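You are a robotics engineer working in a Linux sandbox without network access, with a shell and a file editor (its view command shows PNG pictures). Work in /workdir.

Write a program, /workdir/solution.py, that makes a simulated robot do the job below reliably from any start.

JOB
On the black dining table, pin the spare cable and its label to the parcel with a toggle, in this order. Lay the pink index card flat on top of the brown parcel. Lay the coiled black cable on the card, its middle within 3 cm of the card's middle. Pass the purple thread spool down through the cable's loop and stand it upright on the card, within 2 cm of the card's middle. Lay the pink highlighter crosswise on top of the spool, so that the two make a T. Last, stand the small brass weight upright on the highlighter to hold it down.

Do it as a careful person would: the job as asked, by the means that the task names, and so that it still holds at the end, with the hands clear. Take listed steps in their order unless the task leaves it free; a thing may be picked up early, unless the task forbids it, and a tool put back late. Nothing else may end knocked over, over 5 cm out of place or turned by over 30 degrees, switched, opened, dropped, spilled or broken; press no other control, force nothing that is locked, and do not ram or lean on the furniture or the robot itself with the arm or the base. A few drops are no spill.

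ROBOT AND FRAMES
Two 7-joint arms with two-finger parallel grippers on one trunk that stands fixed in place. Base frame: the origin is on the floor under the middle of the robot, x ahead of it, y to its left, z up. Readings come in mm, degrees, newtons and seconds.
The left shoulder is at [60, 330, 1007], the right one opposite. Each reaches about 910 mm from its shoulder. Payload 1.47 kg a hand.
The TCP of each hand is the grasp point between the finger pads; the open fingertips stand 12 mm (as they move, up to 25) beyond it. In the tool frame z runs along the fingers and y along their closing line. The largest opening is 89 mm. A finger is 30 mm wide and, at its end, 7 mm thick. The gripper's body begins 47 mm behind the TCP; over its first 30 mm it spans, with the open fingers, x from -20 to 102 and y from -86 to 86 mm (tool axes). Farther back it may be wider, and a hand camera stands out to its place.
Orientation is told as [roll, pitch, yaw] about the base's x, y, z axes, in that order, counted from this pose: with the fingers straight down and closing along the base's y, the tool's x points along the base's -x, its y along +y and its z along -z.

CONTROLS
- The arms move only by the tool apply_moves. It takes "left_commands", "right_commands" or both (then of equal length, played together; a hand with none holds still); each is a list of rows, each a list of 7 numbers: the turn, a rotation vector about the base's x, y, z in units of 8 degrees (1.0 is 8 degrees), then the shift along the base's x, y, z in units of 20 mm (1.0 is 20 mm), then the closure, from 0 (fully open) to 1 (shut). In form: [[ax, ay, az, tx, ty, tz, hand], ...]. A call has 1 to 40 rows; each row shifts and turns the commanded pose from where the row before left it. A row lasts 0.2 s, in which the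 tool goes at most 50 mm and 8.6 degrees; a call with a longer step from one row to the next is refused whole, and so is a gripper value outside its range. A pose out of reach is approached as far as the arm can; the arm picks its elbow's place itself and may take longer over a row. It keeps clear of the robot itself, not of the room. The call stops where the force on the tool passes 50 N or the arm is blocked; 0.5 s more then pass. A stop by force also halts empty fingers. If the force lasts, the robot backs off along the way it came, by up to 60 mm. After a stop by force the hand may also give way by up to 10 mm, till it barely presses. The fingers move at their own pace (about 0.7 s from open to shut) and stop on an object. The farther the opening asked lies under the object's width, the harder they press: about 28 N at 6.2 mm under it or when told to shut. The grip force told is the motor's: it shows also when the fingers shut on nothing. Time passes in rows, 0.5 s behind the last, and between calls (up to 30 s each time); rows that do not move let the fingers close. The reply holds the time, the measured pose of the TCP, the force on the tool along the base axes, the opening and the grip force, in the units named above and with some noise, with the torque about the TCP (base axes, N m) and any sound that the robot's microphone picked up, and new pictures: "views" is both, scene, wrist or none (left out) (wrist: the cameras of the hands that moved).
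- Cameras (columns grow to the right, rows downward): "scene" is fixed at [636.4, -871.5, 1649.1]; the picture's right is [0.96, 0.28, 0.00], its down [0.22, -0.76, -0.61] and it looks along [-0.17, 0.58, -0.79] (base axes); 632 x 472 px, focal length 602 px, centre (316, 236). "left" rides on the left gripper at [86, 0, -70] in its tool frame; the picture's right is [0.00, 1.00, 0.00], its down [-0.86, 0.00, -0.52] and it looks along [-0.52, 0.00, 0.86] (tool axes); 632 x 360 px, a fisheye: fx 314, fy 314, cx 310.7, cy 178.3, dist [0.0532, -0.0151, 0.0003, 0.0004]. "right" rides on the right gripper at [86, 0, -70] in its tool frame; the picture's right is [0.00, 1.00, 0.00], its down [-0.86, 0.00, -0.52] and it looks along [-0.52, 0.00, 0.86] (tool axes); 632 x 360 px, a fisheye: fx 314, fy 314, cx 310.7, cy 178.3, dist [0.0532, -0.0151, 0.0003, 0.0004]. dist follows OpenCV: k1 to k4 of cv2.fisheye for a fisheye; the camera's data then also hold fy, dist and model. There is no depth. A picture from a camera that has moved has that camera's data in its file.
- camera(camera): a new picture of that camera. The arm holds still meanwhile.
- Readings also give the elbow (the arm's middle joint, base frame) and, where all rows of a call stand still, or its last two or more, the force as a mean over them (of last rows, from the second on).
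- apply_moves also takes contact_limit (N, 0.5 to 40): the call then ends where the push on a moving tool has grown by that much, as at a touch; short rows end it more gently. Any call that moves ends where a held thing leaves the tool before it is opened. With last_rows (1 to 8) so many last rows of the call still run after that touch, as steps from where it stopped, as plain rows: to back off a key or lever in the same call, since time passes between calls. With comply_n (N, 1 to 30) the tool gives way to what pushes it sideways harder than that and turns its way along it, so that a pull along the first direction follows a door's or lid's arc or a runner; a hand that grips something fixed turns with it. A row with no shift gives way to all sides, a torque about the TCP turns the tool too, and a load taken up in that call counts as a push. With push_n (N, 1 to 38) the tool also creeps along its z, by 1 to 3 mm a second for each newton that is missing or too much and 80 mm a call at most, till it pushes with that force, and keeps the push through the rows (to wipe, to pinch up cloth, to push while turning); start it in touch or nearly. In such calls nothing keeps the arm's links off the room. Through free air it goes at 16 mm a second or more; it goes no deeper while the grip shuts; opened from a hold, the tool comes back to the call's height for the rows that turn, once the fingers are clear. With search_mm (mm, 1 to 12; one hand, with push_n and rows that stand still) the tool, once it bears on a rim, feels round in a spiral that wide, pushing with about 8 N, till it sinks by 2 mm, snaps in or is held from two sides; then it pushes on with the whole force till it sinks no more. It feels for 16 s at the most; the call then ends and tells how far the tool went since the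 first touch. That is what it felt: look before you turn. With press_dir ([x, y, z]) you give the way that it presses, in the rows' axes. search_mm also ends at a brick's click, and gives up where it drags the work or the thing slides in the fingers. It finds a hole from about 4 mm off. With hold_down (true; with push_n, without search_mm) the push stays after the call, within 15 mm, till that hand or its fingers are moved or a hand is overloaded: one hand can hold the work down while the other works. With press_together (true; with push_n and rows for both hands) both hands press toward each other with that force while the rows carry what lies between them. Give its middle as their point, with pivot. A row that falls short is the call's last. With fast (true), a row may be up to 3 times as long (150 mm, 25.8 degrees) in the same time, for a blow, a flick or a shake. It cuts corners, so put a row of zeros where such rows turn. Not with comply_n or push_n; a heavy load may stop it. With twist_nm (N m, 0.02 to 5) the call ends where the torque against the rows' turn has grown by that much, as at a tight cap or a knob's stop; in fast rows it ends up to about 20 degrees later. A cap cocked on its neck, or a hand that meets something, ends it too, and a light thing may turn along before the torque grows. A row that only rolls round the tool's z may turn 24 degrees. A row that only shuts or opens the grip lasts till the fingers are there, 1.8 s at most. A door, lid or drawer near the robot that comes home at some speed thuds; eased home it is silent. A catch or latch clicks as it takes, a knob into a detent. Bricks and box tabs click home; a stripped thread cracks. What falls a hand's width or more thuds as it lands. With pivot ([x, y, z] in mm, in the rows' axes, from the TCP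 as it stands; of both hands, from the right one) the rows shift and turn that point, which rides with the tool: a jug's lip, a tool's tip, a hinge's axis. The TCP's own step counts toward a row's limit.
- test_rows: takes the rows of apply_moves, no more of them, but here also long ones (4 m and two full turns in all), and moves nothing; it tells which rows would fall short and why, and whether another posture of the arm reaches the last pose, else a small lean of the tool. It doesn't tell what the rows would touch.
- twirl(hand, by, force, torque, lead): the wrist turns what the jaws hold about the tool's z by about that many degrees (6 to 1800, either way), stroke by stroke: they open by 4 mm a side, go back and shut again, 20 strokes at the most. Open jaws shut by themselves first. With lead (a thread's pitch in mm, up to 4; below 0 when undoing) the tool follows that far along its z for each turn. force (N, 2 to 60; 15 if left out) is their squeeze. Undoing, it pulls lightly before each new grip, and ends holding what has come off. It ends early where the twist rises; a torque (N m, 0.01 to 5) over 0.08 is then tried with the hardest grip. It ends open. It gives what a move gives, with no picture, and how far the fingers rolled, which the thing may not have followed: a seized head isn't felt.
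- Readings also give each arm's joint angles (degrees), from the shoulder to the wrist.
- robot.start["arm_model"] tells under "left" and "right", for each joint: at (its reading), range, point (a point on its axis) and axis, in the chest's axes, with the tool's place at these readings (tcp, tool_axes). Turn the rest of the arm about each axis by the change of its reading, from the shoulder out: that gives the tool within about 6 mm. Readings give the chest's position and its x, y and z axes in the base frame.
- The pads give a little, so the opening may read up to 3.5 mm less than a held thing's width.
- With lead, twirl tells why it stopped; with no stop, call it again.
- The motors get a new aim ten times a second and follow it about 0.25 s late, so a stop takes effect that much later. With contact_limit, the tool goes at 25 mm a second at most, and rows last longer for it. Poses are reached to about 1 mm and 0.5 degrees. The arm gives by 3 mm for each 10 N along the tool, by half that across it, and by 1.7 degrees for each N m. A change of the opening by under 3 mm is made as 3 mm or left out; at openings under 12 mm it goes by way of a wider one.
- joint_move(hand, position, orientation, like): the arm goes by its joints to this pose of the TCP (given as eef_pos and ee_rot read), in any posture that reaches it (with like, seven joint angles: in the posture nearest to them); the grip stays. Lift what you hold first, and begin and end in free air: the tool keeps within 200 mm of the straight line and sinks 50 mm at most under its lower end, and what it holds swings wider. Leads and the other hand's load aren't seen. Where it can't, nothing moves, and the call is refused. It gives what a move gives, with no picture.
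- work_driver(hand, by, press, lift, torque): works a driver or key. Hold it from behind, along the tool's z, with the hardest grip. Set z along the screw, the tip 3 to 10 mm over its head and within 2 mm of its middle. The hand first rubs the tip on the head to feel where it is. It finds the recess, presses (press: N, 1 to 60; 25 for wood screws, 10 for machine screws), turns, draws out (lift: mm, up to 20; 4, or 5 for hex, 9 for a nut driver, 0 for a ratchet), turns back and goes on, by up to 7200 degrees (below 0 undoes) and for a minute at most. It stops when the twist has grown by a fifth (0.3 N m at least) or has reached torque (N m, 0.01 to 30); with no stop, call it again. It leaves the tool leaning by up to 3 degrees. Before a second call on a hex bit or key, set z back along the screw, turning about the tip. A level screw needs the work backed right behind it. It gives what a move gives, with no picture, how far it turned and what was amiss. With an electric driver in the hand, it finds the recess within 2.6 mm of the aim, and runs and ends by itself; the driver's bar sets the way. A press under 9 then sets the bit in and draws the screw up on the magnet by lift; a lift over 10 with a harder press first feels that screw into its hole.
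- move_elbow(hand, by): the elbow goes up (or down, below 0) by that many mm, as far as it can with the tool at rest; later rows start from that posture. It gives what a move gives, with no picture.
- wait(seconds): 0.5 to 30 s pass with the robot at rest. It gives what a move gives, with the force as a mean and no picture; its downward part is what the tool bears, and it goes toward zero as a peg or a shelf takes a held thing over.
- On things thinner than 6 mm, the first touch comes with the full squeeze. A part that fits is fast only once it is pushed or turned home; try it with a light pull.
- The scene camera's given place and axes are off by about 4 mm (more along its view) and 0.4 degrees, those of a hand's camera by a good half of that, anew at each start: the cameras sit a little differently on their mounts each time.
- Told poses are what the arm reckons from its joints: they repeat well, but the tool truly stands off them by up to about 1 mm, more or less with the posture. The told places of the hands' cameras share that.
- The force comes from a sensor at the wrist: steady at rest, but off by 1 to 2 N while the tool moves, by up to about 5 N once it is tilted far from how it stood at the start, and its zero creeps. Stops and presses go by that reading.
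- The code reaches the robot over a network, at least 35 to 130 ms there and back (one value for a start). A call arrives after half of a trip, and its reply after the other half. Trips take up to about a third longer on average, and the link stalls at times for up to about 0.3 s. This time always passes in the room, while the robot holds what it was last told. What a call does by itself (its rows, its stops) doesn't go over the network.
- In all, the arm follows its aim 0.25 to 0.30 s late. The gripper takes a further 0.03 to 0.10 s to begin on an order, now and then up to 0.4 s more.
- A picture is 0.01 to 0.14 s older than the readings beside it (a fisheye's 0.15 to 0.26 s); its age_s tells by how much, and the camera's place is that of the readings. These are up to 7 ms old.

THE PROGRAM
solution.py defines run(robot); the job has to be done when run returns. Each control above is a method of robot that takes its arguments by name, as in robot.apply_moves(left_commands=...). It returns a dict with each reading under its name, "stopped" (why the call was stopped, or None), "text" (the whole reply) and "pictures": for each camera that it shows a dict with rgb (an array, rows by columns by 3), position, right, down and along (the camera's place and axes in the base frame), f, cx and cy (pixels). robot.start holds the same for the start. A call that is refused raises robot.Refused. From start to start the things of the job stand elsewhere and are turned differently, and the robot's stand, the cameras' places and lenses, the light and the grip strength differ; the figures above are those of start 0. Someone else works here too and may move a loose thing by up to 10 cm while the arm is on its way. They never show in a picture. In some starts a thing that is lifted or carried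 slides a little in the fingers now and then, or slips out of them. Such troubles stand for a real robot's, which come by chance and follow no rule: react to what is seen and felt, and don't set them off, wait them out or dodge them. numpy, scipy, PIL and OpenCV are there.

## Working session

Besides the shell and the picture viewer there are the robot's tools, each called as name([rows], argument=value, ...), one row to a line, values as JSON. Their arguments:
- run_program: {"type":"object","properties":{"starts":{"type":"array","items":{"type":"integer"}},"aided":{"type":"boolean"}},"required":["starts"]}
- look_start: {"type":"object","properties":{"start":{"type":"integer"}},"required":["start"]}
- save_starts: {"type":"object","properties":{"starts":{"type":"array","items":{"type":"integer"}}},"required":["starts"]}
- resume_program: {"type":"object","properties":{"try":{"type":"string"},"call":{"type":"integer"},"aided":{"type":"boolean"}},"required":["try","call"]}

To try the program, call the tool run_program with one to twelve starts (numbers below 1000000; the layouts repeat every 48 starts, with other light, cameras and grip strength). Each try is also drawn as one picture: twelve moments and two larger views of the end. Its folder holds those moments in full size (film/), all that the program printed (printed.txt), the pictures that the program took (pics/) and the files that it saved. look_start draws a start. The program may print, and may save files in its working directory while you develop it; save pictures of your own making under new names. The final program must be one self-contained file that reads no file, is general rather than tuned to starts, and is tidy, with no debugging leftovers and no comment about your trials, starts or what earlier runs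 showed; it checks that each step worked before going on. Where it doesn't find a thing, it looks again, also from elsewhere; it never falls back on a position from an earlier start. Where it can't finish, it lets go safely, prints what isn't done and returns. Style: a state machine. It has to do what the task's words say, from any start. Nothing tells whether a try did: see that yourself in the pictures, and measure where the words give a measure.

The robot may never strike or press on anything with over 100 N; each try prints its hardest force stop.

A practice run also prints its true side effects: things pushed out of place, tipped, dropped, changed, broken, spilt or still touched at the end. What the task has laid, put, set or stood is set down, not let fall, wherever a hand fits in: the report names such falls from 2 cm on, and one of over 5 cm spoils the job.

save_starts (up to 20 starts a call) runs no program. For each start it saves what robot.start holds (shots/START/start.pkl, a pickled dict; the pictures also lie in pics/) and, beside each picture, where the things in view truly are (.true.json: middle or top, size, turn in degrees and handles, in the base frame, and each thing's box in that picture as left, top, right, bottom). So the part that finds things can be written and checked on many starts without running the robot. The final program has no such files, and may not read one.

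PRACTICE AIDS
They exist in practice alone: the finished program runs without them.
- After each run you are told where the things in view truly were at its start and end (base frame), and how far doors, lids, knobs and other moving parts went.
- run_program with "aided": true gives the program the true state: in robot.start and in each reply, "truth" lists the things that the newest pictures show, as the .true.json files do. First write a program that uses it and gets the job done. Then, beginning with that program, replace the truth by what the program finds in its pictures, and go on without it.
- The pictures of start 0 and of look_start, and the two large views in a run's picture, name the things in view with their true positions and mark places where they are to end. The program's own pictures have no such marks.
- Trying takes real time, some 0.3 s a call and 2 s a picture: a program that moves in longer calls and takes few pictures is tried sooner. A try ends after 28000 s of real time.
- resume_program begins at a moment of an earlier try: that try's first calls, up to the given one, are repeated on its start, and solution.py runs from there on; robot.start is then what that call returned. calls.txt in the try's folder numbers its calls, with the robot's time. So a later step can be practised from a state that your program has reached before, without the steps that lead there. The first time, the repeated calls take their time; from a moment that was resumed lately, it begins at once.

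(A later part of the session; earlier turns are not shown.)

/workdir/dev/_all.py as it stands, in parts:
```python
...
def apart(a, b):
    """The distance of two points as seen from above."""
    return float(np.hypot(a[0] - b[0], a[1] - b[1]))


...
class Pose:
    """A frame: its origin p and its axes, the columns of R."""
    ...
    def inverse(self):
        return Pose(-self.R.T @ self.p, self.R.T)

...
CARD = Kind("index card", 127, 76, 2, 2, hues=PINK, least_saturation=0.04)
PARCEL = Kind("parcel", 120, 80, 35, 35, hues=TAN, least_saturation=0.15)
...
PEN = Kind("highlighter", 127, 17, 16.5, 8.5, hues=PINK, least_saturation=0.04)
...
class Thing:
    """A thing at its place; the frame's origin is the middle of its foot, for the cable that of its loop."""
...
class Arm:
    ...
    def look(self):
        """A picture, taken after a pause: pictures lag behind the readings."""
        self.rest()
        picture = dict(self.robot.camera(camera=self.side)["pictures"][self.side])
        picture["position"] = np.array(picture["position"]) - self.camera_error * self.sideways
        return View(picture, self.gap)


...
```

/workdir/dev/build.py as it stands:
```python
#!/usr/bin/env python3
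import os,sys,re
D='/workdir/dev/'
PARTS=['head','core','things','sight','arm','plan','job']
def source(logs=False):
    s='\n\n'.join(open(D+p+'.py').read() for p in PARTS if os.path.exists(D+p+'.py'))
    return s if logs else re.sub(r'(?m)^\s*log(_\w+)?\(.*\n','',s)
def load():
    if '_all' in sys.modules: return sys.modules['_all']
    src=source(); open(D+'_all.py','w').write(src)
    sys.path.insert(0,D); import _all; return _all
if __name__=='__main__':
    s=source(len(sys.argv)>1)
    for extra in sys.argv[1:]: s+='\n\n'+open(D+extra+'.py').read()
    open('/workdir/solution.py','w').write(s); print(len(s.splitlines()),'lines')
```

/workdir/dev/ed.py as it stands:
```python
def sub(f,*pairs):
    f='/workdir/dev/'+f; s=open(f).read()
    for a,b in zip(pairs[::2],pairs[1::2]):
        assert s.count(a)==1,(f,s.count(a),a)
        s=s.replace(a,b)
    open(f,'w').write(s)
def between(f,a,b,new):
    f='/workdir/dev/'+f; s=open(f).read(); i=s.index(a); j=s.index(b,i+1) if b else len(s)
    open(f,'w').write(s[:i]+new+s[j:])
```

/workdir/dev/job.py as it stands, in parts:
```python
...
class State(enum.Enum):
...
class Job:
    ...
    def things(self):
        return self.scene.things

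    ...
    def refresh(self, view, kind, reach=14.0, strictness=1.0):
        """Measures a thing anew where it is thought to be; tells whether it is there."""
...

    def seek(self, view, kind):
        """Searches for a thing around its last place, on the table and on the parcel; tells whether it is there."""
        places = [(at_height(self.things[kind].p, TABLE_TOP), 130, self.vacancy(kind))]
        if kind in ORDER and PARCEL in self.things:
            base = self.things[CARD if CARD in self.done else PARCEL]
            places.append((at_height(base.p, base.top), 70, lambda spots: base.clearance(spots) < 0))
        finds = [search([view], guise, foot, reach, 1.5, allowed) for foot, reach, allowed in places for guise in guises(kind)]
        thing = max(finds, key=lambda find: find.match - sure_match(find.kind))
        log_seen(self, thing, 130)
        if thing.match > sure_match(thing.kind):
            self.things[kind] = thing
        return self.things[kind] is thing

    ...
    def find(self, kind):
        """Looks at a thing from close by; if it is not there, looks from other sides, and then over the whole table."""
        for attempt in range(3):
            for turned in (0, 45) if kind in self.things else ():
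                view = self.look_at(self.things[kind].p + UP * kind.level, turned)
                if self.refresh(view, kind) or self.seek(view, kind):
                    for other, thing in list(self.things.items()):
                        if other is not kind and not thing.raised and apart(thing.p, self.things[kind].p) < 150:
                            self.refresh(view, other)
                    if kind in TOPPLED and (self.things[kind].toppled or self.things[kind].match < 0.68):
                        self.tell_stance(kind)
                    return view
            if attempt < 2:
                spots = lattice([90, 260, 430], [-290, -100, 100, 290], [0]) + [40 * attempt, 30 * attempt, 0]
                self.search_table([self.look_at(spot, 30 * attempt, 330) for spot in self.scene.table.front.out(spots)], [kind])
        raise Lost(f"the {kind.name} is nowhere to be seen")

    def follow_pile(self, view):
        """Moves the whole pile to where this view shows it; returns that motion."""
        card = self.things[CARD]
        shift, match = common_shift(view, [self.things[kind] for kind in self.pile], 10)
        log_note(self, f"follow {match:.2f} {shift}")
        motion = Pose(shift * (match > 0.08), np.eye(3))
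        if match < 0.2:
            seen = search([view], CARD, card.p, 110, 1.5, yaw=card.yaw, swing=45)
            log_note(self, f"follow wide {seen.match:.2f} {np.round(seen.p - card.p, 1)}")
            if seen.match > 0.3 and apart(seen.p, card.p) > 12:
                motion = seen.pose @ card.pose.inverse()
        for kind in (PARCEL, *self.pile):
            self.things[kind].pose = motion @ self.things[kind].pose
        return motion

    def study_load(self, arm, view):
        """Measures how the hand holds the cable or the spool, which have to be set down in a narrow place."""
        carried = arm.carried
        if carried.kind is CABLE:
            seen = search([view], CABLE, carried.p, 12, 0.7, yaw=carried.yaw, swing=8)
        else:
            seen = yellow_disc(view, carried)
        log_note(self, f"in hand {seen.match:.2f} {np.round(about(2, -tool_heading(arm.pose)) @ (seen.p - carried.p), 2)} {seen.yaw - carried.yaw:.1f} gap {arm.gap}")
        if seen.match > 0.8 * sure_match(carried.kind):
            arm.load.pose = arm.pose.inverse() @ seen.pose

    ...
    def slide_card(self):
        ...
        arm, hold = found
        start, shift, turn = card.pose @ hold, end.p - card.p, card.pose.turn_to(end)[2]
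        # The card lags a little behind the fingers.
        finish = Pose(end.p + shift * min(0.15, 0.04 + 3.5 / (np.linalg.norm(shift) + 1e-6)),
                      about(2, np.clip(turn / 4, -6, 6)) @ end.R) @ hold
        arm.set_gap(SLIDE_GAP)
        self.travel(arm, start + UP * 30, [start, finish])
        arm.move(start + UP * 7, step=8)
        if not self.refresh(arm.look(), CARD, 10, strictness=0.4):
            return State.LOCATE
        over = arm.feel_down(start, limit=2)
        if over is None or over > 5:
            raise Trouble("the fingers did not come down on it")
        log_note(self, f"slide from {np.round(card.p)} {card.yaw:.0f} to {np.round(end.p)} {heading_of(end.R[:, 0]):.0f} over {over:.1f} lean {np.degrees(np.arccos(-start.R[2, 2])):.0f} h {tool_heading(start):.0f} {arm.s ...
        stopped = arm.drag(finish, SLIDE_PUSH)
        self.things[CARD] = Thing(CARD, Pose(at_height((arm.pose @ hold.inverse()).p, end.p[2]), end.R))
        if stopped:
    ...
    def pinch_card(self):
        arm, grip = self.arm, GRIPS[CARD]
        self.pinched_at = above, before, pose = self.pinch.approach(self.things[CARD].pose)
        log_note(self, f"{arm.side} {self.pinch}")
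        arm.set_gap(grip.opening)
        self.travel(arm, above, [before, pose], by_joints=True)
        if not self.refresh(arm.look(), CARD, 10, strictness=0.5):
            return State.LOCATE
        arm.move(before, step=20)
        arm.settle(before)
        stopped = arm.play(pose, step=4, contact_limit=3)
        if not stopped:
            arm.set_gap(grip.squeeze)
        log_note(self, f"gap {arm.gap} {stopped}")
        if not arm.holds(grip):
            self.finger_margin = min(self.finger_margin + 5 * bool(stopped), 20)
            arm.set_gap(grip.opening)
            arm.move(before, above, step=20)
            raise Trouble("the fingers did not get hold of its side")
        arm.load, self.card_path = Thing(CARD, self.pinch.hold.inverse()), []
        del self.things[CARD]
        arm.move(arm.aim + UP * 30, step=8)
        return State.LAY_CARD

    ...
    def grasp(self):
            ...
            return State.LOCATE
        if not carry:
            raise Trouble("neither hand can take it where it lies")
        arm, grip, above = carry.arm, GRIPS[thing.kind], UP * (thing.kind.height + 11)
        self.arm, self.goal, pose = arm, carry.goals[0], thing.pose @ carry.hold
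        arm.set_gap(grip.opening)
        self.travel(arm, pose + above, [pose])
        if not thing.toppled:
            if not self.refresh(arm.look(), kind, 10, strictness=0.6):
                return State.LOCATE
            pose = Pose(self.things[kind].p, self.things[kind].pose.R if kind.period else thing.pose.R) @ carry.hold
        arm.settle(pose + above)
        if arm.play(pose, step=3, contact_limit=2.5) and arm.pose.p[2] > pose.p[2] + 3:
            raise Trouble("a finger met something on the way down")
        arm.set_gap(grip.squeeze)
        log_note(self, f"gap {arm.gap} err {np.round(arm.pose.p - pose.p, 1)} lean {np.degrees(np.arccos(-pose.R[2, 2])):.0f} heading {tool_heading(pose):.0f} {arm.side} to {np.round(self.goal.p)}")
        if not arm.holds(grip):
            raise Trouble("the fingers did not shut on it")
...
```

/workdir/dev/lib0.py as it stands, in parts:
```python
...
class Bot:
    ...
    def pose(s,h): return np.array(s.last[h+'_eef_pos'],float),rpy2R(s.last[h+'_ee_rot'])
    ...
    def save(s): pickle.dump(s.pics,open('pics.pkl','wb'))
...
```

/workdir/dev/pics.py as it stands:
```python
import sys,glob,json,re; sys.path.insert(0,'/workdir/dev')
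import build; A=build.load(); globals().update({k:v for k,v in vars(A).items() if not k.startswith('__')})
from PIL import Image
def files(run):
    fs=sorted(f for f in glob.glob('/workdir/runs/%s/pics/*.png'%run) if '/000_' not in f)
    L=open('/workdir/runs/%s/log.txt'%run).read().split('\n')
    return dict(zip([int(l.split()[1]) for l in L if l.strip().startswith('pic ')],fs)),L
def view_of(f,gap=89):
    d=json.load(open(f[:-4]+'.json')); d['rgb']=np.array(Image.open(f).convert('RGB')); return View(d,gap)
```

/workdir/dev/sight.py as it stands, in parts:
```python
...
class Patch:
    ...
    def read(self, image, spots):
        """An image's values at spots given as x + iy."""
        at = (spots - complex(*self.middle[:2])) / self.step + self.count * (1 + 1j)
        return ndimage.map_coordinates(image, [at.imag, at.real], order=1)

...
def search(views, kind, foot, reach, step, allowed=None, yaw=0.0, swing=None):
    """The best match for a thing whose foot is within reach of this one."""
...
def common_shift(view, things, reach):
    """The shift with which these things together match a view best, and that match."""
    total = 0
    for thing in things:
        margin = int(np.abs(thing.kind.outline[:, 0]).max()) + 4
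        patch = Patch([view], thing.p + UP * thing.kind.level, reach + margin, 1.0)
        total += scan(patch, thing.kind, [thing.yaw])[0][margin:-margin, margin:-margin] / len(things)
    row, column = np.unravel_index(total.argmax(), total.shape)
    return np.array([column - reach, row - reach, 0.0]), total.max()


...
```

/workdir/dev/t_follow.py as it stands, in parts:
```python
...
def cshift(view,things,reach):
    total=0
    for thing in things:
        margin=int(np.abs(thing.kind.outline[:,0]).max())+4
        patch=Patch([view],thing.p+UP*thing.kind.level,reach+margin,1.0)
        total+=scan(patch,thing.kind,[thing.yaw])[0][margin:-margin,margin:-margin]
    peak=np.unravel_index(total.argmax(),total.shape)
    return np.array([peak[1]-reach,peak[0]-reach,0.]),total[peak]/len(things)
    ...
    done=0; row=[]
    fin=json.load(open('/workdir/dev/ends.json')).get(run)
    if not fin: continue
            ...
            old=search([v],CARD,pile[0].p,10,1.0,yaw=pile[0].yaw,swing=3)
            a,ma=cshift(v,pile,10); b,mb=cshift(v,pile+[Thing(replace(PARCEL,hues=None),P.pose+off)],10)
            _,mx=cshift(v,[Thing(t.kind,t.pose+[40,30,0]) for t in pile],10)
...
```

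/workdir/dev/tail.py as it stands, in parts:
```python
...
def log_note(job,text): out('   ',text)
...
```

```bash
cd /workdir/dev; cat > /tmp/e.py <<'E'
import sys; sys.path.insert(0,'/workdir/dev')
from ed import *
between('job.py','    def follow_pile(self, view):','    def study_load(','''    def follow_pile(self, view):
        """Moves the whole pile to where this view shows it; returns that motion."""
        card, pile = self.things[CARD], [self.things[kind] for kind in self.pile]
        shift, match = common_shift(view, pile, 10)
        log_note(self, f"follow {match:.2f} {shift}")
        motion = Pose(shift * (match > 0.1), np.eye(3))
        if match < 0.2:
            seen = search([view], CARD, card.p, 110, 1.5, yaw=card.yaw, swing=45)
            leap = seen.pose @ card.pose.inverse()
            _, rival = common_shift(view, [Thing(thing.kind, leap @ thing.pose) for thing in pile], 3)
            log_note(self, f"follow wide {seen.match:.2f} {rival:.2f} {np.round(seen.p - card.p, 1)}")
            if apart(seen.p, card.p) > 12 and rival > max(0.3, 2 * match):
                motion = leap
        for kind in (PARCEL, *self.pile):
            self.things[kind].pose = motion @ self.things[kind].pose
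        return motion

''')
sub('sight.py','''    row, column = np.unravel_index(total.argmax(), total.shape)
    return np.array([column - reach, row - reach, 0.0]), total.max()''','''    likely = np.exp(-(np.arange(-reach, reach + 1) / 12) ** 2)
    row, column = np.unravel_index((total * np.outer(likely, likely)).argmax(), total.shape)
    return np.array([column - reach, row - reach, 0.0]), total[row, column]''',
'"""The shift with which these things together match a view best, and that match."""','"""The shift with which these things together match a view best, a small one by preference, and that match."""')
sub('job.py','''    def seek(self, view, kind):''','''    def whole_reach(self, kind):
        """How far around a thing to search: a long one that was moved along itself still matches in part where it was."""
        return kind.length / 2 + 10 if kind.period == 180 and not self.things[kind].raised else 12.0

    def still_there(self, arm, kind, strictness):
        """Measures a thing that the hand is about to touch; tells whether it has stayed where it was seen."""
        before = self.things[kind].p
        return self.refresh(arm.look(), kind, self.whole_reach(kind), strictness) and apart(self.things[kind].p, before) < 12

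    def seek(self, view, kind):''',
'if self.refresh(view, kind) or self.seek(view, kind):','if self.refresh(view, kind, self.whole_reach(kind)) or self.seek(view, kind):',
'if not self.refresh(arm.look(), CARD, 10, strictness=0.4):','if not self.still_there(arm, CARD, strictness=0.4):',
'if not self.refresh(arm.look(), CARD, 10, strictness=0.5):','if not self.still_there(arm, CARD, strictness=0.5):',
'''            if not self.refresh(arm.look(), kind, 10, strictness=0.6):
''','''            wary = kind is PEN and not thing.raised and self.visits[State.GRASP, len(self.done)] < 4
            if not self.still_there(arm, kind, strictness=1.05 if wary else 0.6):
''')
E
python3 /tmp/e.py; cd ..; grep -h "seen highlighter r10" runs/03[45]*/log.txt runs/026*/log.txt | awk '{print $4}' | sort | tr '\n' ' '; python3 dev/build.py tail; cd dev; python3 - <<'E'
import re
s=open('t_follow.py').read()
s=s.replace("a,ma=cshift(v,pile,10); b,mb=cshift(v,pile+[Thing(replace(PARCEL,hues=None),P.pose+off)],10)","a,ma=cshift(v,pile,10); b,mb=common_shift(v,pile,10)")
open('t_follow.py','w').write(s)
E
time python3 t_follow.py
```

```text
m0.01 m0.46 m0.71 m0.71 m0.74 m0.76 m0.78 m0.79 m0.79 m0.79 m0.79 m0.79 m0.79 m0.79 m0.80 m0.80 m0.80 m0.80 m0.80 m0.80 m0.81 m0.82 m0.82 m0.82 m0.83 m0.84 m0.84 m0.84 m0.84 m0.84 m0.85 m0.85 m0.85 m0.85 m0.85 m0.86 m0.86 m0.86 m0.86 m0.87 m0.87 m0.87 m0.88 m0.88 m0.88 1750 lines
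034_start33 143 SET_DOWN cable [ 7.7   3.31  3.31  0.38  0.37  0.37 -0.  ]
034_start33 179 CHECK spool [7.71 5.94 3.74 0.49 0.5  0.48 0.02]
034_start33 252 SET_DOWN spool [7.16 7.3  6.33 0.4  0.33 0.32 0.04]
034_start33 262 CHECK spool [8.26 5.2  4.21 0.49 0.49 0.49 0.03]
034_start33 328 SET_DOWN weight [8.63 3.01 3.01 0.2  0.19 0.19 0.01]
126 [[ 0.12  0.08  0.19  0.09  0.04  0.04 -0.02]
 [ 0.94  0.63  0.52  0.19  0.09  0.09 -0.  ]
 [ 2.51  2.43  2.12  0.51  0.4   0.4   0.04]
 [ 5.4   4.41  3.93  0.76  0.72  0.72  0.16]
 [ 8.63  7.3   6.33  0.82  0.82  0.8   0.31]]
real	0m21.336s
user	0m20.485s
sys	0m0.988s
```

run_program(starts=[47,23,43,3,4,5,10,13,15,24,28,31], aided=true)

```text
start 47: the program ran to its end; ended at 433 s after 317 calls; force stops 0; side effects: none; picture: runs/036_start47/film.png
truly, at the start (base frame, mm): index card middle [569.0, -253.0, 741.0], turned 77.0 degrees; small parcel middle [843.0, 145.0, 757.0], turned -72.0 degrees; coiled cable middle [816.0, -100.0, 747.0], turned -90.0 degrees; thread spool middle [792.0, -229.0, 760.0], turned 69.0 degrees; highlighter middle [613.0, 217.0, 748.0], turned -8.0 degrees; brass weight middle [847.0, 27.0, 753.0], turned 24.0 degrees
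truly, at the end (base frame, mm): index card middle [852.0, 144.0, 776.0], turned 118.0 degrees; small parcel middle [843.0, 145.0, 757.0], turned -72.0 degrees; coiled cable middle [856.0, 133.0, 784.0], turned -74.0 degrees; thread spool middle [851.0, 151.0, 797.0], turned 101.0 degrees; highlighter middle [851.0, 152.0, 825.0], turned -12.0 degrees; brass weight middle [852.0, 151.0, 846.0], turned 41.0 degrees
truly, parts that move: reading lamp switch slides from 0 (shut) to 4 (open) mm: -0 at the start, -0 to -0 on the way, -0 at the end
All five things are in place.

start 23: the program ran to its end; ended at 384 s after 283 calls; force stops 0; side effects: none; picture: runs/036_start23/film.png
truly, at the start (base frame, mm): index card middle [661.0, -176.0, 741.0], turned -113.0 degrees; small parcel middle [791.0, 144.0, 757.0], turned 105.0 degrees; coiled cable middle [639.0, 172.0, 747.0], turned -90.0 degrees; thread spool middle [796.0, 36.0, 760.0], turned -51.0 degrees; highlighter middle [519.0, -61.0, 748.0], turned 102.0 degrees; brass weight middle [585.0, -241.0, 753.0], turned 88.0 degrees
truly, at the end (base frame, mm): index card middle [803.0, 146.0, 776.0], turned -165.0 degrees; small parcel middle [791.0, 144.0, 757.0], turned 105.0 degrees; coiled cable middle [802.0, 131.0, 784.0], turned -89.0 degrees; thread spool middle [805.0, 150.0, 797.0], turned -16.0 degrees; highlighter middle [804.0, 147.0, 825.0], turned 166.0 degrees; brass weight middle [804.0, 147.0, 846.0], turned 120.0 degrees
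truly, parts that move: reading lamp switch slides from 0 (shut) to 4 (open) mm: -0 at the start, -0 to -0 on the way, -0 at the end; reading lamp head turns from -50 (shut) to 0 (open) degrees: 0 at the start, 0 to 0 on the way, 0 at the end
All five things are in place.

start 43: the program ran to its end; ended at 403 s after 295 calls; force stops 0; side effects: none; picture: runs/036_start43/film.png
truly, at the start (base frame, mm): index card middle [469.0, -224.0, 741.0], turned 135.0 degrees; small parcel middle [736.0, 1.0, 757.0], turned 18.0 degrees; coiled cable middle [685.0, 205.0, 747.0], turned -90.0 degrees; thread spool middle [565.0, 105.0, 760.0], turned 39.0 degrees; highlighter middle [423.0, 278.0, 748.0], turned 89.0 degrees; brass weight middle [644.0, -200.0, 753.0], turned 46.0 degrees
truly, at the end (base frame, mm): index card middle [742.0, -2.0, 776.0], turned 15.0 degrees; small parcel middle [736.0, 1.0, 757.0], turned 18.0 degrees; coiled cable middle [732.0, -15.0, 784.0], turned -116.0 degrees; thread spool middle [744.0, 0.0, 797.0], turned 44.0 degrees; highlighter middle [746.0, 0.0, 825.0], turned 26.0 degrees; brass weight middle [748.0, 1.0, 846.0], turned 55.0 degrees
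truly, parts that move: reading lamp switch slides from 0 (shut) to 4 (open) mm: -0 at the start, -0 to -0 on the way, -0 at the end; reading lamp head turns from -50 (shut) to 0 (open) degrees: 0 at the start, 0 to 0 on the way, 0 at the end
highlighter: the right arm was stopped: stopped in row 9 (right hand): the held thing left the tool; the commanded pose is now the measured one
All five things are in place.

start 3: the program ran to its end; ended at 371 s after 254 calls; force stops 0; side effects: none; picture: runs/036_start3/film.png
truly, at the start (base frame, mm): index card middle [658.0, -193.0, 741.0], turned 97.0 degrees; small parcel middle [790.0, 125.0, 757.0], turned 119.0 degrees; coiled cable middle [636.0, 82.0, 747.0], turned -90.0 degrees; thread spool middle [787.0, -216.0, 760.0], turned -99.0 degrees; highlighter middle [506.0, 54.0, 748.0], turned -122.0 degrees; brass weight middle [700.0, -363.0, 753.0], turned -126.0 degrees
truly, at the end (base frame, mm): index card middle [795.0, 129.0, 776.0], turned 31.0 degrees; small parcel middle [790.0, 125.0, 757.0], turned 119.0 degrees; coiled cable middle [794.0, 112.0, 784.0], turned -91.0 degrees; thread spool middle [795.0, 133.0, 797.0], turned -81.0 degrees; highlighter middle [793.0, 133.0, 825.0], turned -148.0 degrees; brass weight middle [795.0, 134.0, 846.0], turned -94.0 degrees
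truly, parts that move: reading lamp head turns from -50 (shut) to 0 (open) degrees: 0 at the start, 0 to 0 on the way, 0 at the end; reading lamp switch slides from 0 (shut) to 4 (open) mm: -0 at the start, -0 to -0 on the way, -0 at the end
All five things are in place.

start 4: the program ran to its end; ended at 356 s after 260 calls; force stops 0; side effects: none; picture: runs/036_start4/film.png
truly, at the start (base frame, mm): index card middle [636.0, -309.0, 741.0], turned -28.0 degrees; small parcel middle [906.0, -169.0, 757.0], turned 65.0 degrees; coiled cable middle [690.0, -115.0, 747.0], turned -90.0 degrees; thread spool middle [587.0, -89.0, 760.0], turned -50.0 degrees; highlighter middle [627.0, 199.0, 748.0], turned 1.0 degrees; brass weight middle [611.0, -154.0, 753.0], turned -122.0 degrees
truly, at the end (base frame, mm): index card middle [905.0, -166.0, 776.0], turned -26.0 degrees; small parcel middle [906.0, -169.0, 757.0], turned 65.0 degrees; coiled cable middle [906.0, -181.0, 784.0], turned -80.0 degrees; thread spool middle [903.0, -162.0, 797.0], turned -68.0 degrees; highlighter middle [903.0, -164.0, 825.0], turned 12.0 degrees; brass weight middle [903.0, -163.0, 846.0], turned -126.0 degrees
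truly, parts that move: reading lamp switch slides from 0 (shut) to 4 (open) mm: -0 at the start, -0 to -0 on the way, -0 at the end; reading lamp head turns from -50 (shut) to 0 (open) degrees: 0 at the start, 0 to 0 on the way, 0 at the end
All five things are in place.

start 5: the program ran to its end; ended at 390 s after 269 calls; force stops 0; side effects: none; picture: runs/036_start5/film.png
truly, at the start (base frame, mm): index card middle [567.0, -380.0, 741.0], turned 68.0 degrees; small parcel middle [802.0, 64.0, 757.0], turned 62.0 degrees; coiled cable middle [632.0, -50.0, 747.0], turned -90.0 degrees; thread spool middle [520.0, -246.0, 760.0], turned -131.0 degrees; highlighter middle [595.0, 77.0, 748.0], turned -38.0 degrees; brass weight middle [829.0, -71.0, 753.0], turned 33.0 degrees
truly, at the end (base frame, mm): index card middle [806.0, 70.0, 776.0], turned 63.0 degrees; small parcel middle [802.0, 64.0, 757.0], turned 62.0 degrees; coiled cable middle [808.0, 55.0, 784.0], turned -80.0 degrees; thread spool middle [808.0, 74.0, 797.0], turned -103.0 degrees; highlighter middle [812.0, 77.0, 825.0], turned -19.0 degrees; brass weight middle [811.0, 76.0, 846.0], turned 74.0 degrees
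truly, parts that move: reading lamp switch slides from 0 (shut) to 4 (open) mm: -0 at the start, -0 to -0 on the way, -0 at the end; reading lamp head turns from -50 (shut) to 0 (open) degrees: 0 at the start, 0 to 0 on the way, 0 at the end
All five things are in place.

start 10: the program ran to its end; ended at 344 s after 256 calls; force stops 0; side effects: none; picture: runs/036_start10/film.png
truly, at the start (base frame, mm): index card middle [624.0, -200.0, 741.0], turned -165.0 degrees; small parcel middle [776.0, -44.0, 757.0], turned -113.0 degrees; coiled cable middle [873.0, 203.0, 747.0], turned -90.0 degrees; thread spool middle [520.0, -341.0, 760.0], turned -53.0 degrees; highlighter middle [499.0, -78.0, 748.0], turned -144.0 degrees; brass weight middle [574.0, -267.0, 753.0], turned -165.0 degrees
truly, at the end (base frame, mm): index card middle [776.0, -52.0, 776.0], turned -141.0 degrees; small parcel middle [776.0, -44.0, 757.0], turned -113.0 degrees; coiled cable middle [771.0, -60.0, 784.0], turned -117.0 degrees; thread spool middle [776.0, -44.0, 797.0], turned -31.0 degrees; highlighter middle [777.0, -43.0, 825.0], turned -158.0 degrees; brass weight middle [777.0, -43.0, 846.0], turned -146.0 degrees
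truly, parts that move: reading lamp head turns from -50 (shut) to 0 (open) degrees: 0 at the start, 0 to 0 on the way, 0 at the end; reading lamp switch slides from 0 (shut) to 4 (open) mm: -0 at the start, -0 to -0 on the way, -0 at the end
All five things are in place.

start 13: the program ran to its end; ended at 438 s after 326 calls; force stops 0; side effects: none; picture: runs/036_start13/film.png
truly, at the start (base frame, mm): index card middle [597.0, -455.0, 741.0], turned 90.0 degrees; small parcel middle [739.0, -106.0, 757.0], turned 112.0 degrees; coiled cable middle [573.0, 230.0, 747.0], turned -90.0 degrees; thread spool middle [411.0, 69.0, 760.0], turned 0.0 degrees; highlighter middle [530.0, -171.0, 748.0], turned 91.0 degrees; brass weight middle [863.0, -61.0, 753.0], turned 161.0 degrees
truly, at the end (base frame, mm): index card middle [746.0, -105.0, 776.0], turned 23.0 degrees; small parcel middle [739.0, -106.0, 757.0], turned 112.0 degrees; coiled cable middle [734.0, -114.0, 784.0], turned -126.0 degrees; thread spool middle [743.0, -99.0, 797.0], turned -23.0 degrees; highlighter middle [743.0, -95.0, 825.0], turned 19.0 degrees; brass weight middle [742.0, -96.0, 846.0], turned 172.0 degrees
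truly, parts that move: reading lamp switch slides from 0 (shut) to 4 (open) mm: -0 at the start, -0 to -0 on the way, -0 at the end; reading lamp head turns from -50 (shut) to 0 (open) degrees: 0 at the start, 0 to 0 on the way, 0 at the end
cable: the right arm was stopped: stopped in row 5 (right hand): the held thing left the tool; the commanded pose is now the measured one
cable: the right arm was stopped: stopped in row 3 (right hand): the held thing left the tool; the commanded pose is now the measured one
All five things are in place.

start 15: the program ran to its end; ended at 463 s after 330 calls; force stops 0; side effects: none; picture: runs/036_start15/film.png
truly, at the start (base frame, mm): index card middle [375.0, 8.0, 741.0], turned 169.0 degrees; small parcel middle [624.0, -27.0, 757.0], turned 84.0 degrees; coiled cable middle [653.0, 381.0, 747.0], turned -90.0 degrees; thread spool middle [414.0, -215.0, 760.0], turned 68.0 degrees; highlighter middle [265.0, 262.0, 748.0], turned -101.0 degrees; brass weight middle [735.0, -74.0, 753.0], turned 5.0 degrees; marker pen middle [701.0, 190.0, 749.0], turned -90.0 degrees
truly, at the end (base frame, mm): index card middle [626.0, -30.0, 776.0], turned 94.0 degrees; small parcel middle [624.0, -27.0, 757.0], turned 84.0 degrees; coiled cable middle [613.0, -39.0, 784.0], turned -139.0 degrees; thread spool middle [625.0, -28.0, 797.0], turned 82.0 degrees; highlighter middle [626.0, -26.0, 825.0], turned -152.0 degrees; brass weight middle [626.0, -26.0, 846.0], turned -26.0 degrees
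truly, parts that move: reading lamp head turns from -50 (shut) to 0 (open) degrees: 0 at the start, 0 to 0 on the way, 0 at the end; reading lamp switch slides from 0 (shut) to 4 (open) mm: -0 at the start, -0 to -0 on the way, -0 at the end
All five things are in place.

start 24: the program ran to its end; ended at 609 s after 442 calls; force stops 0; side effects: none; picture: runs/036_start24/film.png
truly, at the start (base frame, mm): index card middle [804.0, -172.0, 741.0], turned 10.0 degrees; small parcel middle [768.0, 17.0, 757.0], turned 96.0 degrees; coiled cable middle [426.0, 281.0, 747.0], turned -90.0 degrees; thread spool middle [433.0, 33.0, 760.0], turned -14.0 degrees; highlighter middle [548.0, -148.0, 748.0], turned -1.0 degrees; brass weight middle [720.0, -225.0, 753.0], turned 81.0 degrees
truly, at the end (base frame, mm): index card middle [771.0, 19.0, 776.0], turned 10.0 degrees; small parcel middle [768.0, 17.0, 757.0], turned 96.0 degrees; coiled cable middle [765.0, 6.0, 784.0], turned -114.0 degrees; thread spool middle [774.0, 24.0, 797.0], turned -36.0 degrees; highlighter middle [776.0, 23.0, 825.0], turned 26.0 degrees; brass weight middle [776.0, 23.0, 846.0], turned -2.0 degrees
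truly, parts that move: reading lamp switch slides from 0 (shut) to 4 (open) mm: -0 at the start, -0 to -0 on the way, -0 at the end; reading lamp head turns from -50 (shut) to 0 (open) degrees: 0 at the start, 0 to 0 on the way, 0 at the end
weight: the right arm was stopped: stopped in row 5 (right hand): the held thing left the tool; the commanded pose is now the measured one
weight: the right arm was stopped: stopped in row 4 (right hand): the held thing left the tool; the commanded pose is now the measured one
All five things are in place.

start 28: the program ran to its end; ended at 407 s after 304 calls; force stops 0; side effects: weight tipped; picture: runs/036_start28/film.png
truly, at the start (base frame, mm): index card middle [590.0, -316.0, 741.0], turned -32.0 degrees; small parcel middle [819.0, -73.0, 757.0], turned -173.0 degrees; coiled cable middle [726.0, 279.0, 747.0], turned -90.0 degrees; thread spool middle [443.0, -58.0, 760.0], turned -104.0 degrees; highlighter middle [537.0, 96.0, 748.0], turned 72.0 degrees; brass weight middle [778.0, 16.0, 753.0], turned 83.0 degrees
truly, at the end (base frame, mm): index card middle [815.0, -64.0, 776.0], turned -88.0 degrees; small parcel middle [819.0, -73.0, 757.0], turned -173.0 degrees; coiled cable middle [726.0, 279.0, 747.0], turned -90.0 degrees; thread spool middle [443.0, -58.0, 760.0], turned -104.0 degrees; highlighter middle [537.0, 96.0, 748.0], turned 72.0 degrees; brass weight middle [711.0, 20.0, 750.0], turned 102.0 degrees
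truly, parts that move: reading lamp head turns from -50 (shut) to 0 (open) degrees: 0 at the start, 0 to 0 on the way, 0 at the end; reading lamp switch slides from 0 (shut) to 4 (open) mm: -0 at the start, -0 to -0 on the way, -0 at the end
weight: the left arm was stopped: stopped in row 6 (left hand): the held thing left the tool; the commanded pose is now the measured one
index card: it is not where it was put
index card: the index card is nowhere to be seen
Not in place: index card, cable, spool, highlighter, weight

start 31: the program ran to its end; ended at 636 s after 590 calls; force stops 0; side effects: weight tipped; picture: runs/036_start31/film.png
truly, at the start (base frame, mm): index card middle [543.0, -249.0, 741.0], turned -21.0 degrees; small parcel middle [751.0, 150.0, 757.0], turned -91.0 degrees; coiled cable middle [585.0, 218.0, 747.0], turned -90.0 degrees; thread spool middle [432.0, -15.0, 760.0], turned -126.0 degrees; highlighter middle [488.0, 108.0, 748.0], turned 54.0 degrees; brass weight middle [811.0, 61.0, 753.0], turned 50.0 degrees
truly, at the end (base frame, mm): index card middle [744.0, 154.0, 776.0], turned -5.0 degrees; small parcel middle [751.0, 150.0, 757.0], turned -91.0 degrees; coiled cable middle [434.0, 174.0, 747.0], turned -150.0 degrees; thread spool middle [459.0, -92.0, 760.0], turned -127.0 degrees; highlighter middle [455.0, 11.0, 749.0], turned -39.0 degrees; brass weight middle [779.0, 71.0, 750.0], turned -39.0 degrees
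truly, parts that move: reading lamp switch slides from 0 (shut) to 4 (open) mm: -0 at the start, -0 to -0 on the way, -0 at the end
weight: the left arm was stopped: stopped in row 4 (left hand): the held thing left the tool; the commanded pose is now the measured one
weight: neither hand can take it where it lies
weight: neither hand can take it where it lies
weight: neither hand can take it where it lies
weight: neither hand can take it where it lies
weight: neither hand can take it where it lies
weight: neither hand can take it where it lies
weight: neither hand can take it where it lies
weight: neither hand can take it where it lies
weight: neither hand can take it where it lies
weight: neither hand can take it where it lies
weight: neither hand can take it where it lies
weight: neither hand can take it where it lies
weight: neither hand can take it where it lies
Not in place: cable, spool, highlighter, weight
```

```bash
cd /workdir
cut -c1-190 runs/036_start28/log.txt | head -120
```

```text
SURVEY index card  t=0 call 0
      swing to [-0.1, -56.5, 0.0, 144.2, 0.2, 70.3, -0.2]
      pic 4 left
      swing to [0.2, -56.3, -0.1, 144.0, -0.3, 70.5, 0.1]
      pic 8 right
      pic 11 left
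      pic 14 left
      pic 19 right
      pic 22 right
    survey parce 0.76/3 card 0.89/4 marke 0.74/? highl 0.77/2 cable 0.52/4 spool 0.72/4 weigh 0.46/1
      pic 29 right
    seen parcel r70 m0.85 [822. -71. 740.] 7 err [2.5 2. ] -0.2
    seen weight r14 m0.75 [780.  17. 740.] 0 err [2.5 1.2] 0.0
LOCATE index card  t=56 call 29
      pic 33 right
    seen weight r12 m0.79 [780.  18. 740.] 0 err [1.7 2.2] 0.0
    seen parcel r14 m0.18 [821. -71. 740.] 7 
    seen green marker r14 m0.39 [854.  93. 740.] -90 
GRASP weight  t=60 call 33
      pic 41 left
    seen weight r12 m0.79 [778.  16. 740.] 0 err [0.2 0.1] 0.0
    gap 19.1 err [ 0.4 -0.5  1.1] lean 31 heading -30 left to [456.  12. 740.]
SET_DOWN weight  t=81 call 46
      T brass weight [711.0, 20.0, 750.0] yaw 102.0 tilt 90 [737.0, 762.0]
      stop: stopped in row 6 (left hand): the held thing left the tool; the commanded pose is now the measured one
!! weight: the left arm was stopped: stopped in row 6 (left hand): the held thing left the tool; the commanded pose is now the measured one
RECOVER weight  t=83 call 49
CHECK weight  t=88 call 52
      pic 56 left
    seen weight r12 m0.00 [645.   7. 740.] -4 
    seen weight on its side r130 m0.42 [707.  20. 740.] 7 
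    seen parcel r14 m0.00 [ 732. -161.  740.] -3 
      pic 60 left
      pic 64 left
    stance 0.52 0.51
    done 0 card-parcel 334
LOCATE weight  t=95 call 64
      pic 68 left
    seen index card r73 m0.94 [ 589. -315.  740.] -32 err [-1.2  1. ] -0.2
SLIDE_CARD index card  t=100 call 68
      pic 77 right
    seen index card r73 m0.63 [ 593. -315.  740.] -32 err [3.1 1.4] -0.2
    slide from [ 589. -315.  740.] -32 to [ 427. -325.  740.] -32 over -1.7 lean 8 h 1 right
      T index card [429.0, -325.0, 741.0] yaw -33.0 tilt 0 [740.0, 742.0]
LOCATE index card  t=128 call 81
      pic 86 right
    seen index card r73 m0.86 [ 430. -323.  740.] -33 err [1.8 2.8] -0.1
    rim 0 5.0 5.37
SLIDE_CARD index card  t=132 call 86
      pic 93 right
    seen index card r73 m0.56 [ 431. -324.  740.] -33 err [3.  2.1] 0.2
    slide from [ 430. -323.  740.] -33 to [ 422. -324.  740.] -33 over -1.2 lean 8 h 1 right
      T index card [423.0, -326.0, 741.0] yaw -33.0 tilt 0 [740.0, 742.0]
LOCATE index card  t=149 call 96
      pic 101 right
    seen index card r73 m0.89 [ 427. -327.  740.] -33 err [ 4.7 -1. ] -0.1
    rim 0 -2.5 5.51
PINCH_CARD index card  t=153 call 101
    right Pinch(side=1, offset=43.5, roll=-90, skew=0)
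      swing to [-55.5, -0.6, -7.1, 154.8, 62.9, 102.2, 113.0]
      pic 108 right
    seen index card r73 m0.80 [ 412. -325.  740.] -33 err [-10.    0.8] 0.0
LOCATE index card  t=160 call 108
      swing to [24.9, -52.3, -4.5, 165.1, -28.3, 54.2, 65.0]
      pic 114 right
    seen index card r73 m0.87 [ 427. -327.  740.] -33 err [ 5.  -0.7] -0.1
    rim 0 0.0 5.66
PINCH_CARD index card  t=167 call 114
    right Pinch(side=1, offset=43.5, roll=-90, skew=0)
      swing to [-57.0, -0.3, -5.4, 154.7, 62.9, 102.3, 112.7]
      pic 121 right
    seen index card r73 m0.81 [ 412. -325.  740.] -33 err [-10.1   0.9] 0.0
LOCATE index card  t=175 call 121
      swing to [-15.0, -63.9, -13.6, 156.8, 0.1, 57.8, -24.4]
      pic 128 left
    seen index card r73 m0.90 [ 421. -325.  740.] -33 err [-1.   1.3] -0.2
    rim 0 5.0 2.12
PINCH_CARD index card  t=187 call 128
    right Pinch(side=1, offset=43.5, roll=-90, skew=0)
      swing to [-60.4, -1.1, -3.1, 155.6, 62.1, 102.6, 112.5]
      pic 137 right
    seen index card r73 m0.82 [ 412. -325.  740.] -33 err [-9.8  1.1] 0.0
    gap 2.3 None
LAY_CARD index card  t=208 call 141
      test: right hand would fall short: row 7, 8, 9, 10, 11, 12 (row 7: the arm is stretched; short by 30.0 mm and 3.0 degrees; another posture of the arm reaches the last pose)
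      T index card [829.0, -68.0, 846.0] yaw -83.0 tilt 35 [822.0, 869.0]
      pic 148 right
    seen parcel r110 m0.58 [810. -70. 740.] 7 err [-9.2  2.6] 0.2
LAY_CARD index card  t=215 call 148
      test: right hand would fall short: row 2, 3, 4, 5, 6 (row 2: the arm is stretched; short by 9.0 mm and 7.0 degrees; another posture of the arm reaches the last pose)
      pic 154 right
    seen parcel r110 m0.57 [809. -70. 740.] 7 err [-10.1   2.7] 0.4
    over None gap 2.3 turn -90 pitch 36
      T index card [815.0, -65.0, 790.0] yaw -86.0 tilt 25 [773.0, 807.0]
      T index card [815.0, -64.0, 776.0] yaw -88.0 tilt 0 [775.0, 777.0]
CHECK index card  t=236 call 160
      swing to [19.7, 33.7, -0.8, 81.5, 0.5, 39.8, -0.2]
      pic 166 right
    seen index card r25 m0.34 [817. -61. 775.] -88 err [2.2 2.7] 0.1
      pic 170 right
    seen index card r25 m0.38 [817. -61. 775.] -88 err [2.  3.1] 0.0
!! index card: it is not where it was put
      pic 174 right
    seen index card r73 m0.41 [816. -47. 740.] -88 err [ 1.1 16.9] 0.5
    seen index card r130 m0.49 [817. -61. 775.] -88 err [2.5 2.7] 0.1
      pic 178 right
    seen index card r73 m0.28 [815. -45. 740.] -87 err [-0.4 18.5] 0.6
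    seen index card r130 m0.33 [816. -61. 775.] -88 err [1.5 3.2] 0.1
      pic 182 right
      pic 186 right
      pic 190 right
      pic 194 right
      pic 198 right
      pic 202 right
      pic 206 right
      pic 210 right
      pic 214 right
      pic 218 right
      pic 222 right
      pic 228 left
```

```bash
cd /workdir; cut -c1-190 runs/036_start31/log.txt | grep -v "pic " | head -150
```

```text
SURVEY index card  t=0 call 0
      swing to [0.2, -56.7, -0.1, 144.3, -0.1, 70.3, 0.2]
      swing to [-0.1, -56.5, 0.1, 144.2, 0.1, 70.3, 0.1]
    survey parce 0.85/4 card 0.86/2 marke 0.77/? highl 0.80/3 cable 0.54/2 spool 0.80/4 weigh 0.49/3
    seen parcel r70 m0.90 [754. 149. 740.] -91 err [ 3.  -0.9] -0.2
    seen green marker r14 m0.07 [855.  90. 740.] -90 
    seen weight r14 m0.77 [813.  61. 740.] 0 err [2.  0.3] 0.0
LOCATE index card  t=55 call 28
    seen weight r12 m0.78 [813.  60. 740.] 0 err [ 2.3 -0.9] 0.0
    seen parcel r14 m0.75 [755. 146. 740.] -91 err [ 3.5 -3.5] -0.1
    seen green marker r14 m0.82 [854.  91. 740.] -90 
GRASP weight  t=58 call 32
    seen weight r12 m0.79 [814.  60. 740.] 0 err [ 3.1 -1.2] 0.0
    gap 18.8 err [0.2 0.1 0.7] lean 42 heading -30 left to [527.  13. 740.]
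SET_DOWN weight  t=71 call 43
      T brass weight [779.0, 71.0, 750.0] yaw -39.0 tilt 90 [739.0, 760.0]
      stop: stopped in row 4 (left hand): the held thing left the tool; the commanded pose is now the measured one
!! weight: the left arm was stopped: stopped in row 4 (left hand): the held thing left the tool; the commanded pose is now the measured one
RECOVER weight  t=73 call 46
CHECK weight  t=78 call 49
    seen weight r12 m0.01 [725.  40. 740.] -2 
    seen weight on its side r130 m0.57 [780.  67. 740.] 55 
    seen parcel r14 m0.88 [752. 146. 740.] -91 err [ 1.5 -3.9] -0.1
    seen green marker r14 m0.07 [853.  92. 740.] -90 
    stance 0.54 0.60
    done 0 card-parcel 450
LOCATE weight  t=86 call 61
    seen index card r73 m0.95 [ 545. -251.  740.] -21 err [ 1.6 -2.3] 0.1
SLIDE_CARD index card  t=91 call 65
    seen index card r73 m0.50 [ 545. -250.  740.] -20 err [ 1.9 -1.3] 0.6
    slide from [ 545. -251.  740.] -21 to [ 421. -265.  740.] -21 over -0.6 lean 8 h 10 right
      T index card [420.0, -262.0, 741.0] yaw -22.0 tilt 0 [740.0, 742.0]
LOCATE index card  t=118 call 77
    seen index card r73 m0.84 [ 422. -265.  740.] -22 err [ 2.  -3.4] -0.1
    rim 0 2.0 6.90
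PINCH_CARD index card  t=123 call 82
    right Pinch(side=1, offset=43.5, roll=-90, skew=0)
      swing to [-47.5, 1.0, -4.8, 153.2, 62.4, 102.9, 112.7]
    seen index card r73 m0.80 [ 416. -262.  740.] -21 err [-4.3 -0.4] 0.8
    gap 2.4 None
LAY_CARD index card  t=138 call 93
      test: right hand would fall short: row 7, 8, 9, 10, 11, 12, 13 (row 7: the arm is stretched; short by 11.0 mm and 1.0 degrees; another posture of the arm reaches the last pose)
      test: right hand would fall short: row 8, 9, 10, 11, 12, 13 (row 8: the arm is stretched; short by 44.0 mm and 4.0 degrees; another posture of the arm reaches the last pose)
      test: right hand would fall short: row 8, 9, 12 (row 8: the arm is stretched; short by 9.0 mm and 1.0 degrees; another posture of the arm reaches the last pose)
      test: right hand would fall short: row 7, 8, 9, 10, 11, 12, 13 (row 7: joint 7 at its end (1 is at the shoulder); short by 20.0 mm and 2.0 degrees; another posture of the arm reaches t
      test: right hand would fall short: row 8, 9 (row 8: joint 7 at its end (1 is at the shoulder); short by 14.0 mm and 1.0 degrees; another posture of the arm reaches the last pose)
      T index card [750.0, 155.0, 842.0] yaw -1.0 tilt 35 [819.0, 865.0]
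    seen parcel r110 m0.79 [748. 149. 740.] -91 err [-3.3 -1.1] -0.2
    over -1.626185987890267 gap 2.4 turn 90 pitch 36
      T index card [745.0, 155.0, 790.0] yaw -3.0 tilt 25 [773.0, 807.0]
      T index card [744.0, 154.0, 776.0] yaw -5.0 tilt 0 [775.0, 777.0]
CHECK index card  t=164 call 110
      test: right hand would fall short: row 3, 4, 5, 6, 7, 8 (row 3: joint 7 at its end (1 is at the shoulder); short by 7.0 mm and 23.0 degrees; another posture of the arm reaches the last
      swing to [34.3, 45.1, 0.9, 62.5, -0.5, 47.5, 0.2]
    seen index card r25 m0.80 [746. 155. 775.] -5 err [2.3 0.8] 0.1
    done 1 card-parcel 8
LOCATE index card  t=173 call 117
    seen cable r12 m0.62 [586. 236. 740.] -89 err [-1.8 -1.6] 1.1
GRASP cable  t=176 call 121
    seen cable r12 m0.61 [590. 238. 740.] -90 err [2.8 0.7] -0.0
      T coiled cable [591.0, 217.0, 748.0] yaw -83.0 tilt 1 [740.0, 757.0]
    gap 14.0 err [0.5 0.  0.8] lean 31 heading -0 left to [751. 158. 777.]
SET_DOWN cable  t=194 call 134
    held off [ 0.  -3.  -1.1] tilt 2
    follow 0.50 [ 0. -2.  0.]
    in hand 0.50 [ 1.69 -2.11  0.  ] 5.6 gap 14.0
    over 0.7329497967393763 err [0.96 0.72 0.73]
      T coiled cable [734.0, 149.0, 784.0] yaw -150.0 tilt 0 [777.0, 791.0]
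CHECK cable  t=212 call 146
      swing to [13.9, 17.6, 0.2, 103.9, 0.1, 33.5, -0.2]
    follow 0.56 [0. 2. 0.]
    seen cable r25 m0.58 [755. 157. 777.] -150 err [2.6 0.8] 0.0
    seen index card r3 m0.63 [747. 154. 775.] -5 err [ 3.1 -0.2] 0.2
    done 2 card-parcel 8 cable 11
LOCATE cable  t=218 call 152
    seen spool r12 m0.94 [434. -17. 740.] 0 err [ 1.8 -1.9] 0.0
    seen highlighter r14 m0.89 [490. 105. 740.] 54 err [ 2.5 -2.6] 0.1
GRASP spool  t=222 call 156
    seen spool r12 m0.87 [434. -18. 740.] 0 err [ 2.2 -2.6] 0.0
    gap 29.6 err [ 0.1 -0.9 -0.4] lean 31 heading -45 left to [755. 157. 777.]
SET_DOWN spool  t=235 call 167
    held off [-4.   0.2  0. ] tilt 0
    follow 0.31 [0. 0. 0.]
    in hand 0.82 [0.24 1.09 0.  ] 0.0 gap 29.6
    over 0.5134554221939425 err [-0.02 -0.38  0.51]
CHECK spool  t=253 call 180
    follow 0.69 [-1.  0.  0.]
    seen spool r25 m0.91 [753. 157. 777.] 31 err [2.5 0. ] 0.0
    seen index card r3 m0.66 [747. 154. 775.] -5 err [3.1 0.1] -0.0
    seen cable r3 m0.55 [755. 157. 777.] -151 err [2.9 0.2] -0.6
    done 3 card-parcel 8 cable 11 spool 8
LOCATE spool  t=256 call 184
    seen highlighter r73 m0.89 [491. 107. 740.] 54 err [ 2.8 -1.1] 0.0
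GRASP highlighter  t=260 call 188
    seen highlighter r73 m0.87 [489. 110. 740.] 54 err [1.5 2.3] 0.2
    gap 15.6 err [ 0.2  0.2 -0.7] lean 31 heading 54 left to [753. 157. 817.]
SET_DOWN highlighter  t=271 call 198
    held off [-3.6  0.  -0.6] tilt 1
    follow 0.10 [1. 0. 0.]
    follow wide 0.34 0.12 [ 28. -25.   0.]
    over 0.19999551511921254 err [-0.41  0.07  0.2 ]
    camera error -0.78
CHECK highlighter  t=289 call 212
      swing to [13.5, 15.3, 0.6, 99.9, -0.2, 39.9, 0.1]
    follow 0.42 [ 0. -1.  0.]
    seen highlighter r25 m0.70 [754. 156. 817.] -15 err [ 3.7 -1.7] -0.5
    seen index card r3 m0.53 [747. 153. 775.] -5 err [ 3.1 -0.8] -0.1
    seen cable r3 m0.40 [755. 155. 777.] -151 err [ 3.3 -1.4] -1.2
    seen spool r3 m0.06 [753. 156. 777.] 31 
    seen spool r20 m0.24 [746. 145. 777.] 31 err [ -5.  -12.1] 0.0
    done 4 card-parcel 8 cable 11 spool 8 highl 7
LOCATE highlighter  t=296 call 218
    seen weight on its side r12 m0.61 [779.  66. 740.] 55 
    seen parcel r14 m0.42 [754. 146. 740.] -91 err [ 2.7 -3.7] -0.1
    seen green marker r14 m0.85 [854.  91. 740.] -90 
    stance 0.56 0.62
GRASP weight  t=306 call 231
LOCATE weight  t=306 call 231
    seen highlighter r12 m0.71 [753. 156. 817.] -14 err [ 3.  -1.6] -0.4
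    seen parcel r14 m0.42 [754. 148. 740.] -91 err [ 2.8 -1.5] -0.2
    seen green marker r14 m0.66 [854.  90. 740.] -90 
    seen weight on its side r14 m0.52 [779.  65. 740.] 51 
GRASP highlighter  t=310 call 236
    seen highlighter r12 m0.71 [751. 157. 817.] -14 err [ 1.3 -1.1] -0.4
    gap 15.6 err [-0.3 -0.7 -0.4] lean 31 heading -14 left to [457.  11. 740.]
SET_DOWN highlighter  t=320 call 247
    held off [-2.   0.1 -1.2] tilt 1
    over 1.1999993192143847 err [ 0.28 -0.81  1.2 ]
CHECK highlighter  t=336 call 257
    follow 0.69 [ 0. -1.  0.]
    seen spool r25 m0.92 [753. 155. 777.] 31 err [ 2.9 -1. ] 0.0
    seen index card r3 m0.66 [747. 153. 775.] -5 err [ 3.  -1.2] -0.1
    seen cable r3 m0.56 [755. 155. 777.] -151 err [ 2.7 -1.3] -0.7
    done 3 card-parcel 8 cable 11 spool 6
LOCATE highlighter  t=340 call 261
    seen weight on its side r12 m0.59 [779.  66. 740.] 53 
    seen parcel r14 m0.52 [754. 146. 740.] -91 err [ 2.7 -3.7] -0.1
    seen green marker r14 m0.82 [853.  91. 740.] -90 
    stance 0.54 0.59
GRASP weight  t=350 call 274
LOCATE weight  t=350 call 274
    seen spool r12 m0.93 [753. 155. 777.] 31 err [ 3.  -0.9] 0.0
    seen parcel r14 m0.51 [754. 149. 740.] -91 err [ 2.8 -1.4] -0.2
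    seen green marker r14 m0.48 [854.  90. 740.] -90 
    seen weight on its side r14 m0.52 [779.  66. 740.] 49 
GRASP spool  t=353 call 278
    seen spool r12 m0.89 [753. 155. 777.] 31 err [ 3.1 -0.9] 0.0
    gap 29.6 err [-0.3  0.3  0.2] lean 31 heading -14 left to [460. -94. 740.]
SET_DOWN spool  t=366 call 288
    held off [-1.9 -0.  -0.4] tilt 0
```

```bash
cd /workdir/dev; python3 - <<'E'
from pics import *
F,L=files('036_start28')
ims=[Image.open(F[i]).convert('RGB') for i in (166,170,174,178,108,148)]
W,H=ims[0].size
m=Image.new('RGB',(2*W,3*H))
for i,im in enumerate(ims): m.paste(im,((i%2)*W,(i//2)*H))
m.save('/workdir/view/a.png')
E
```

```text
(no output)
```

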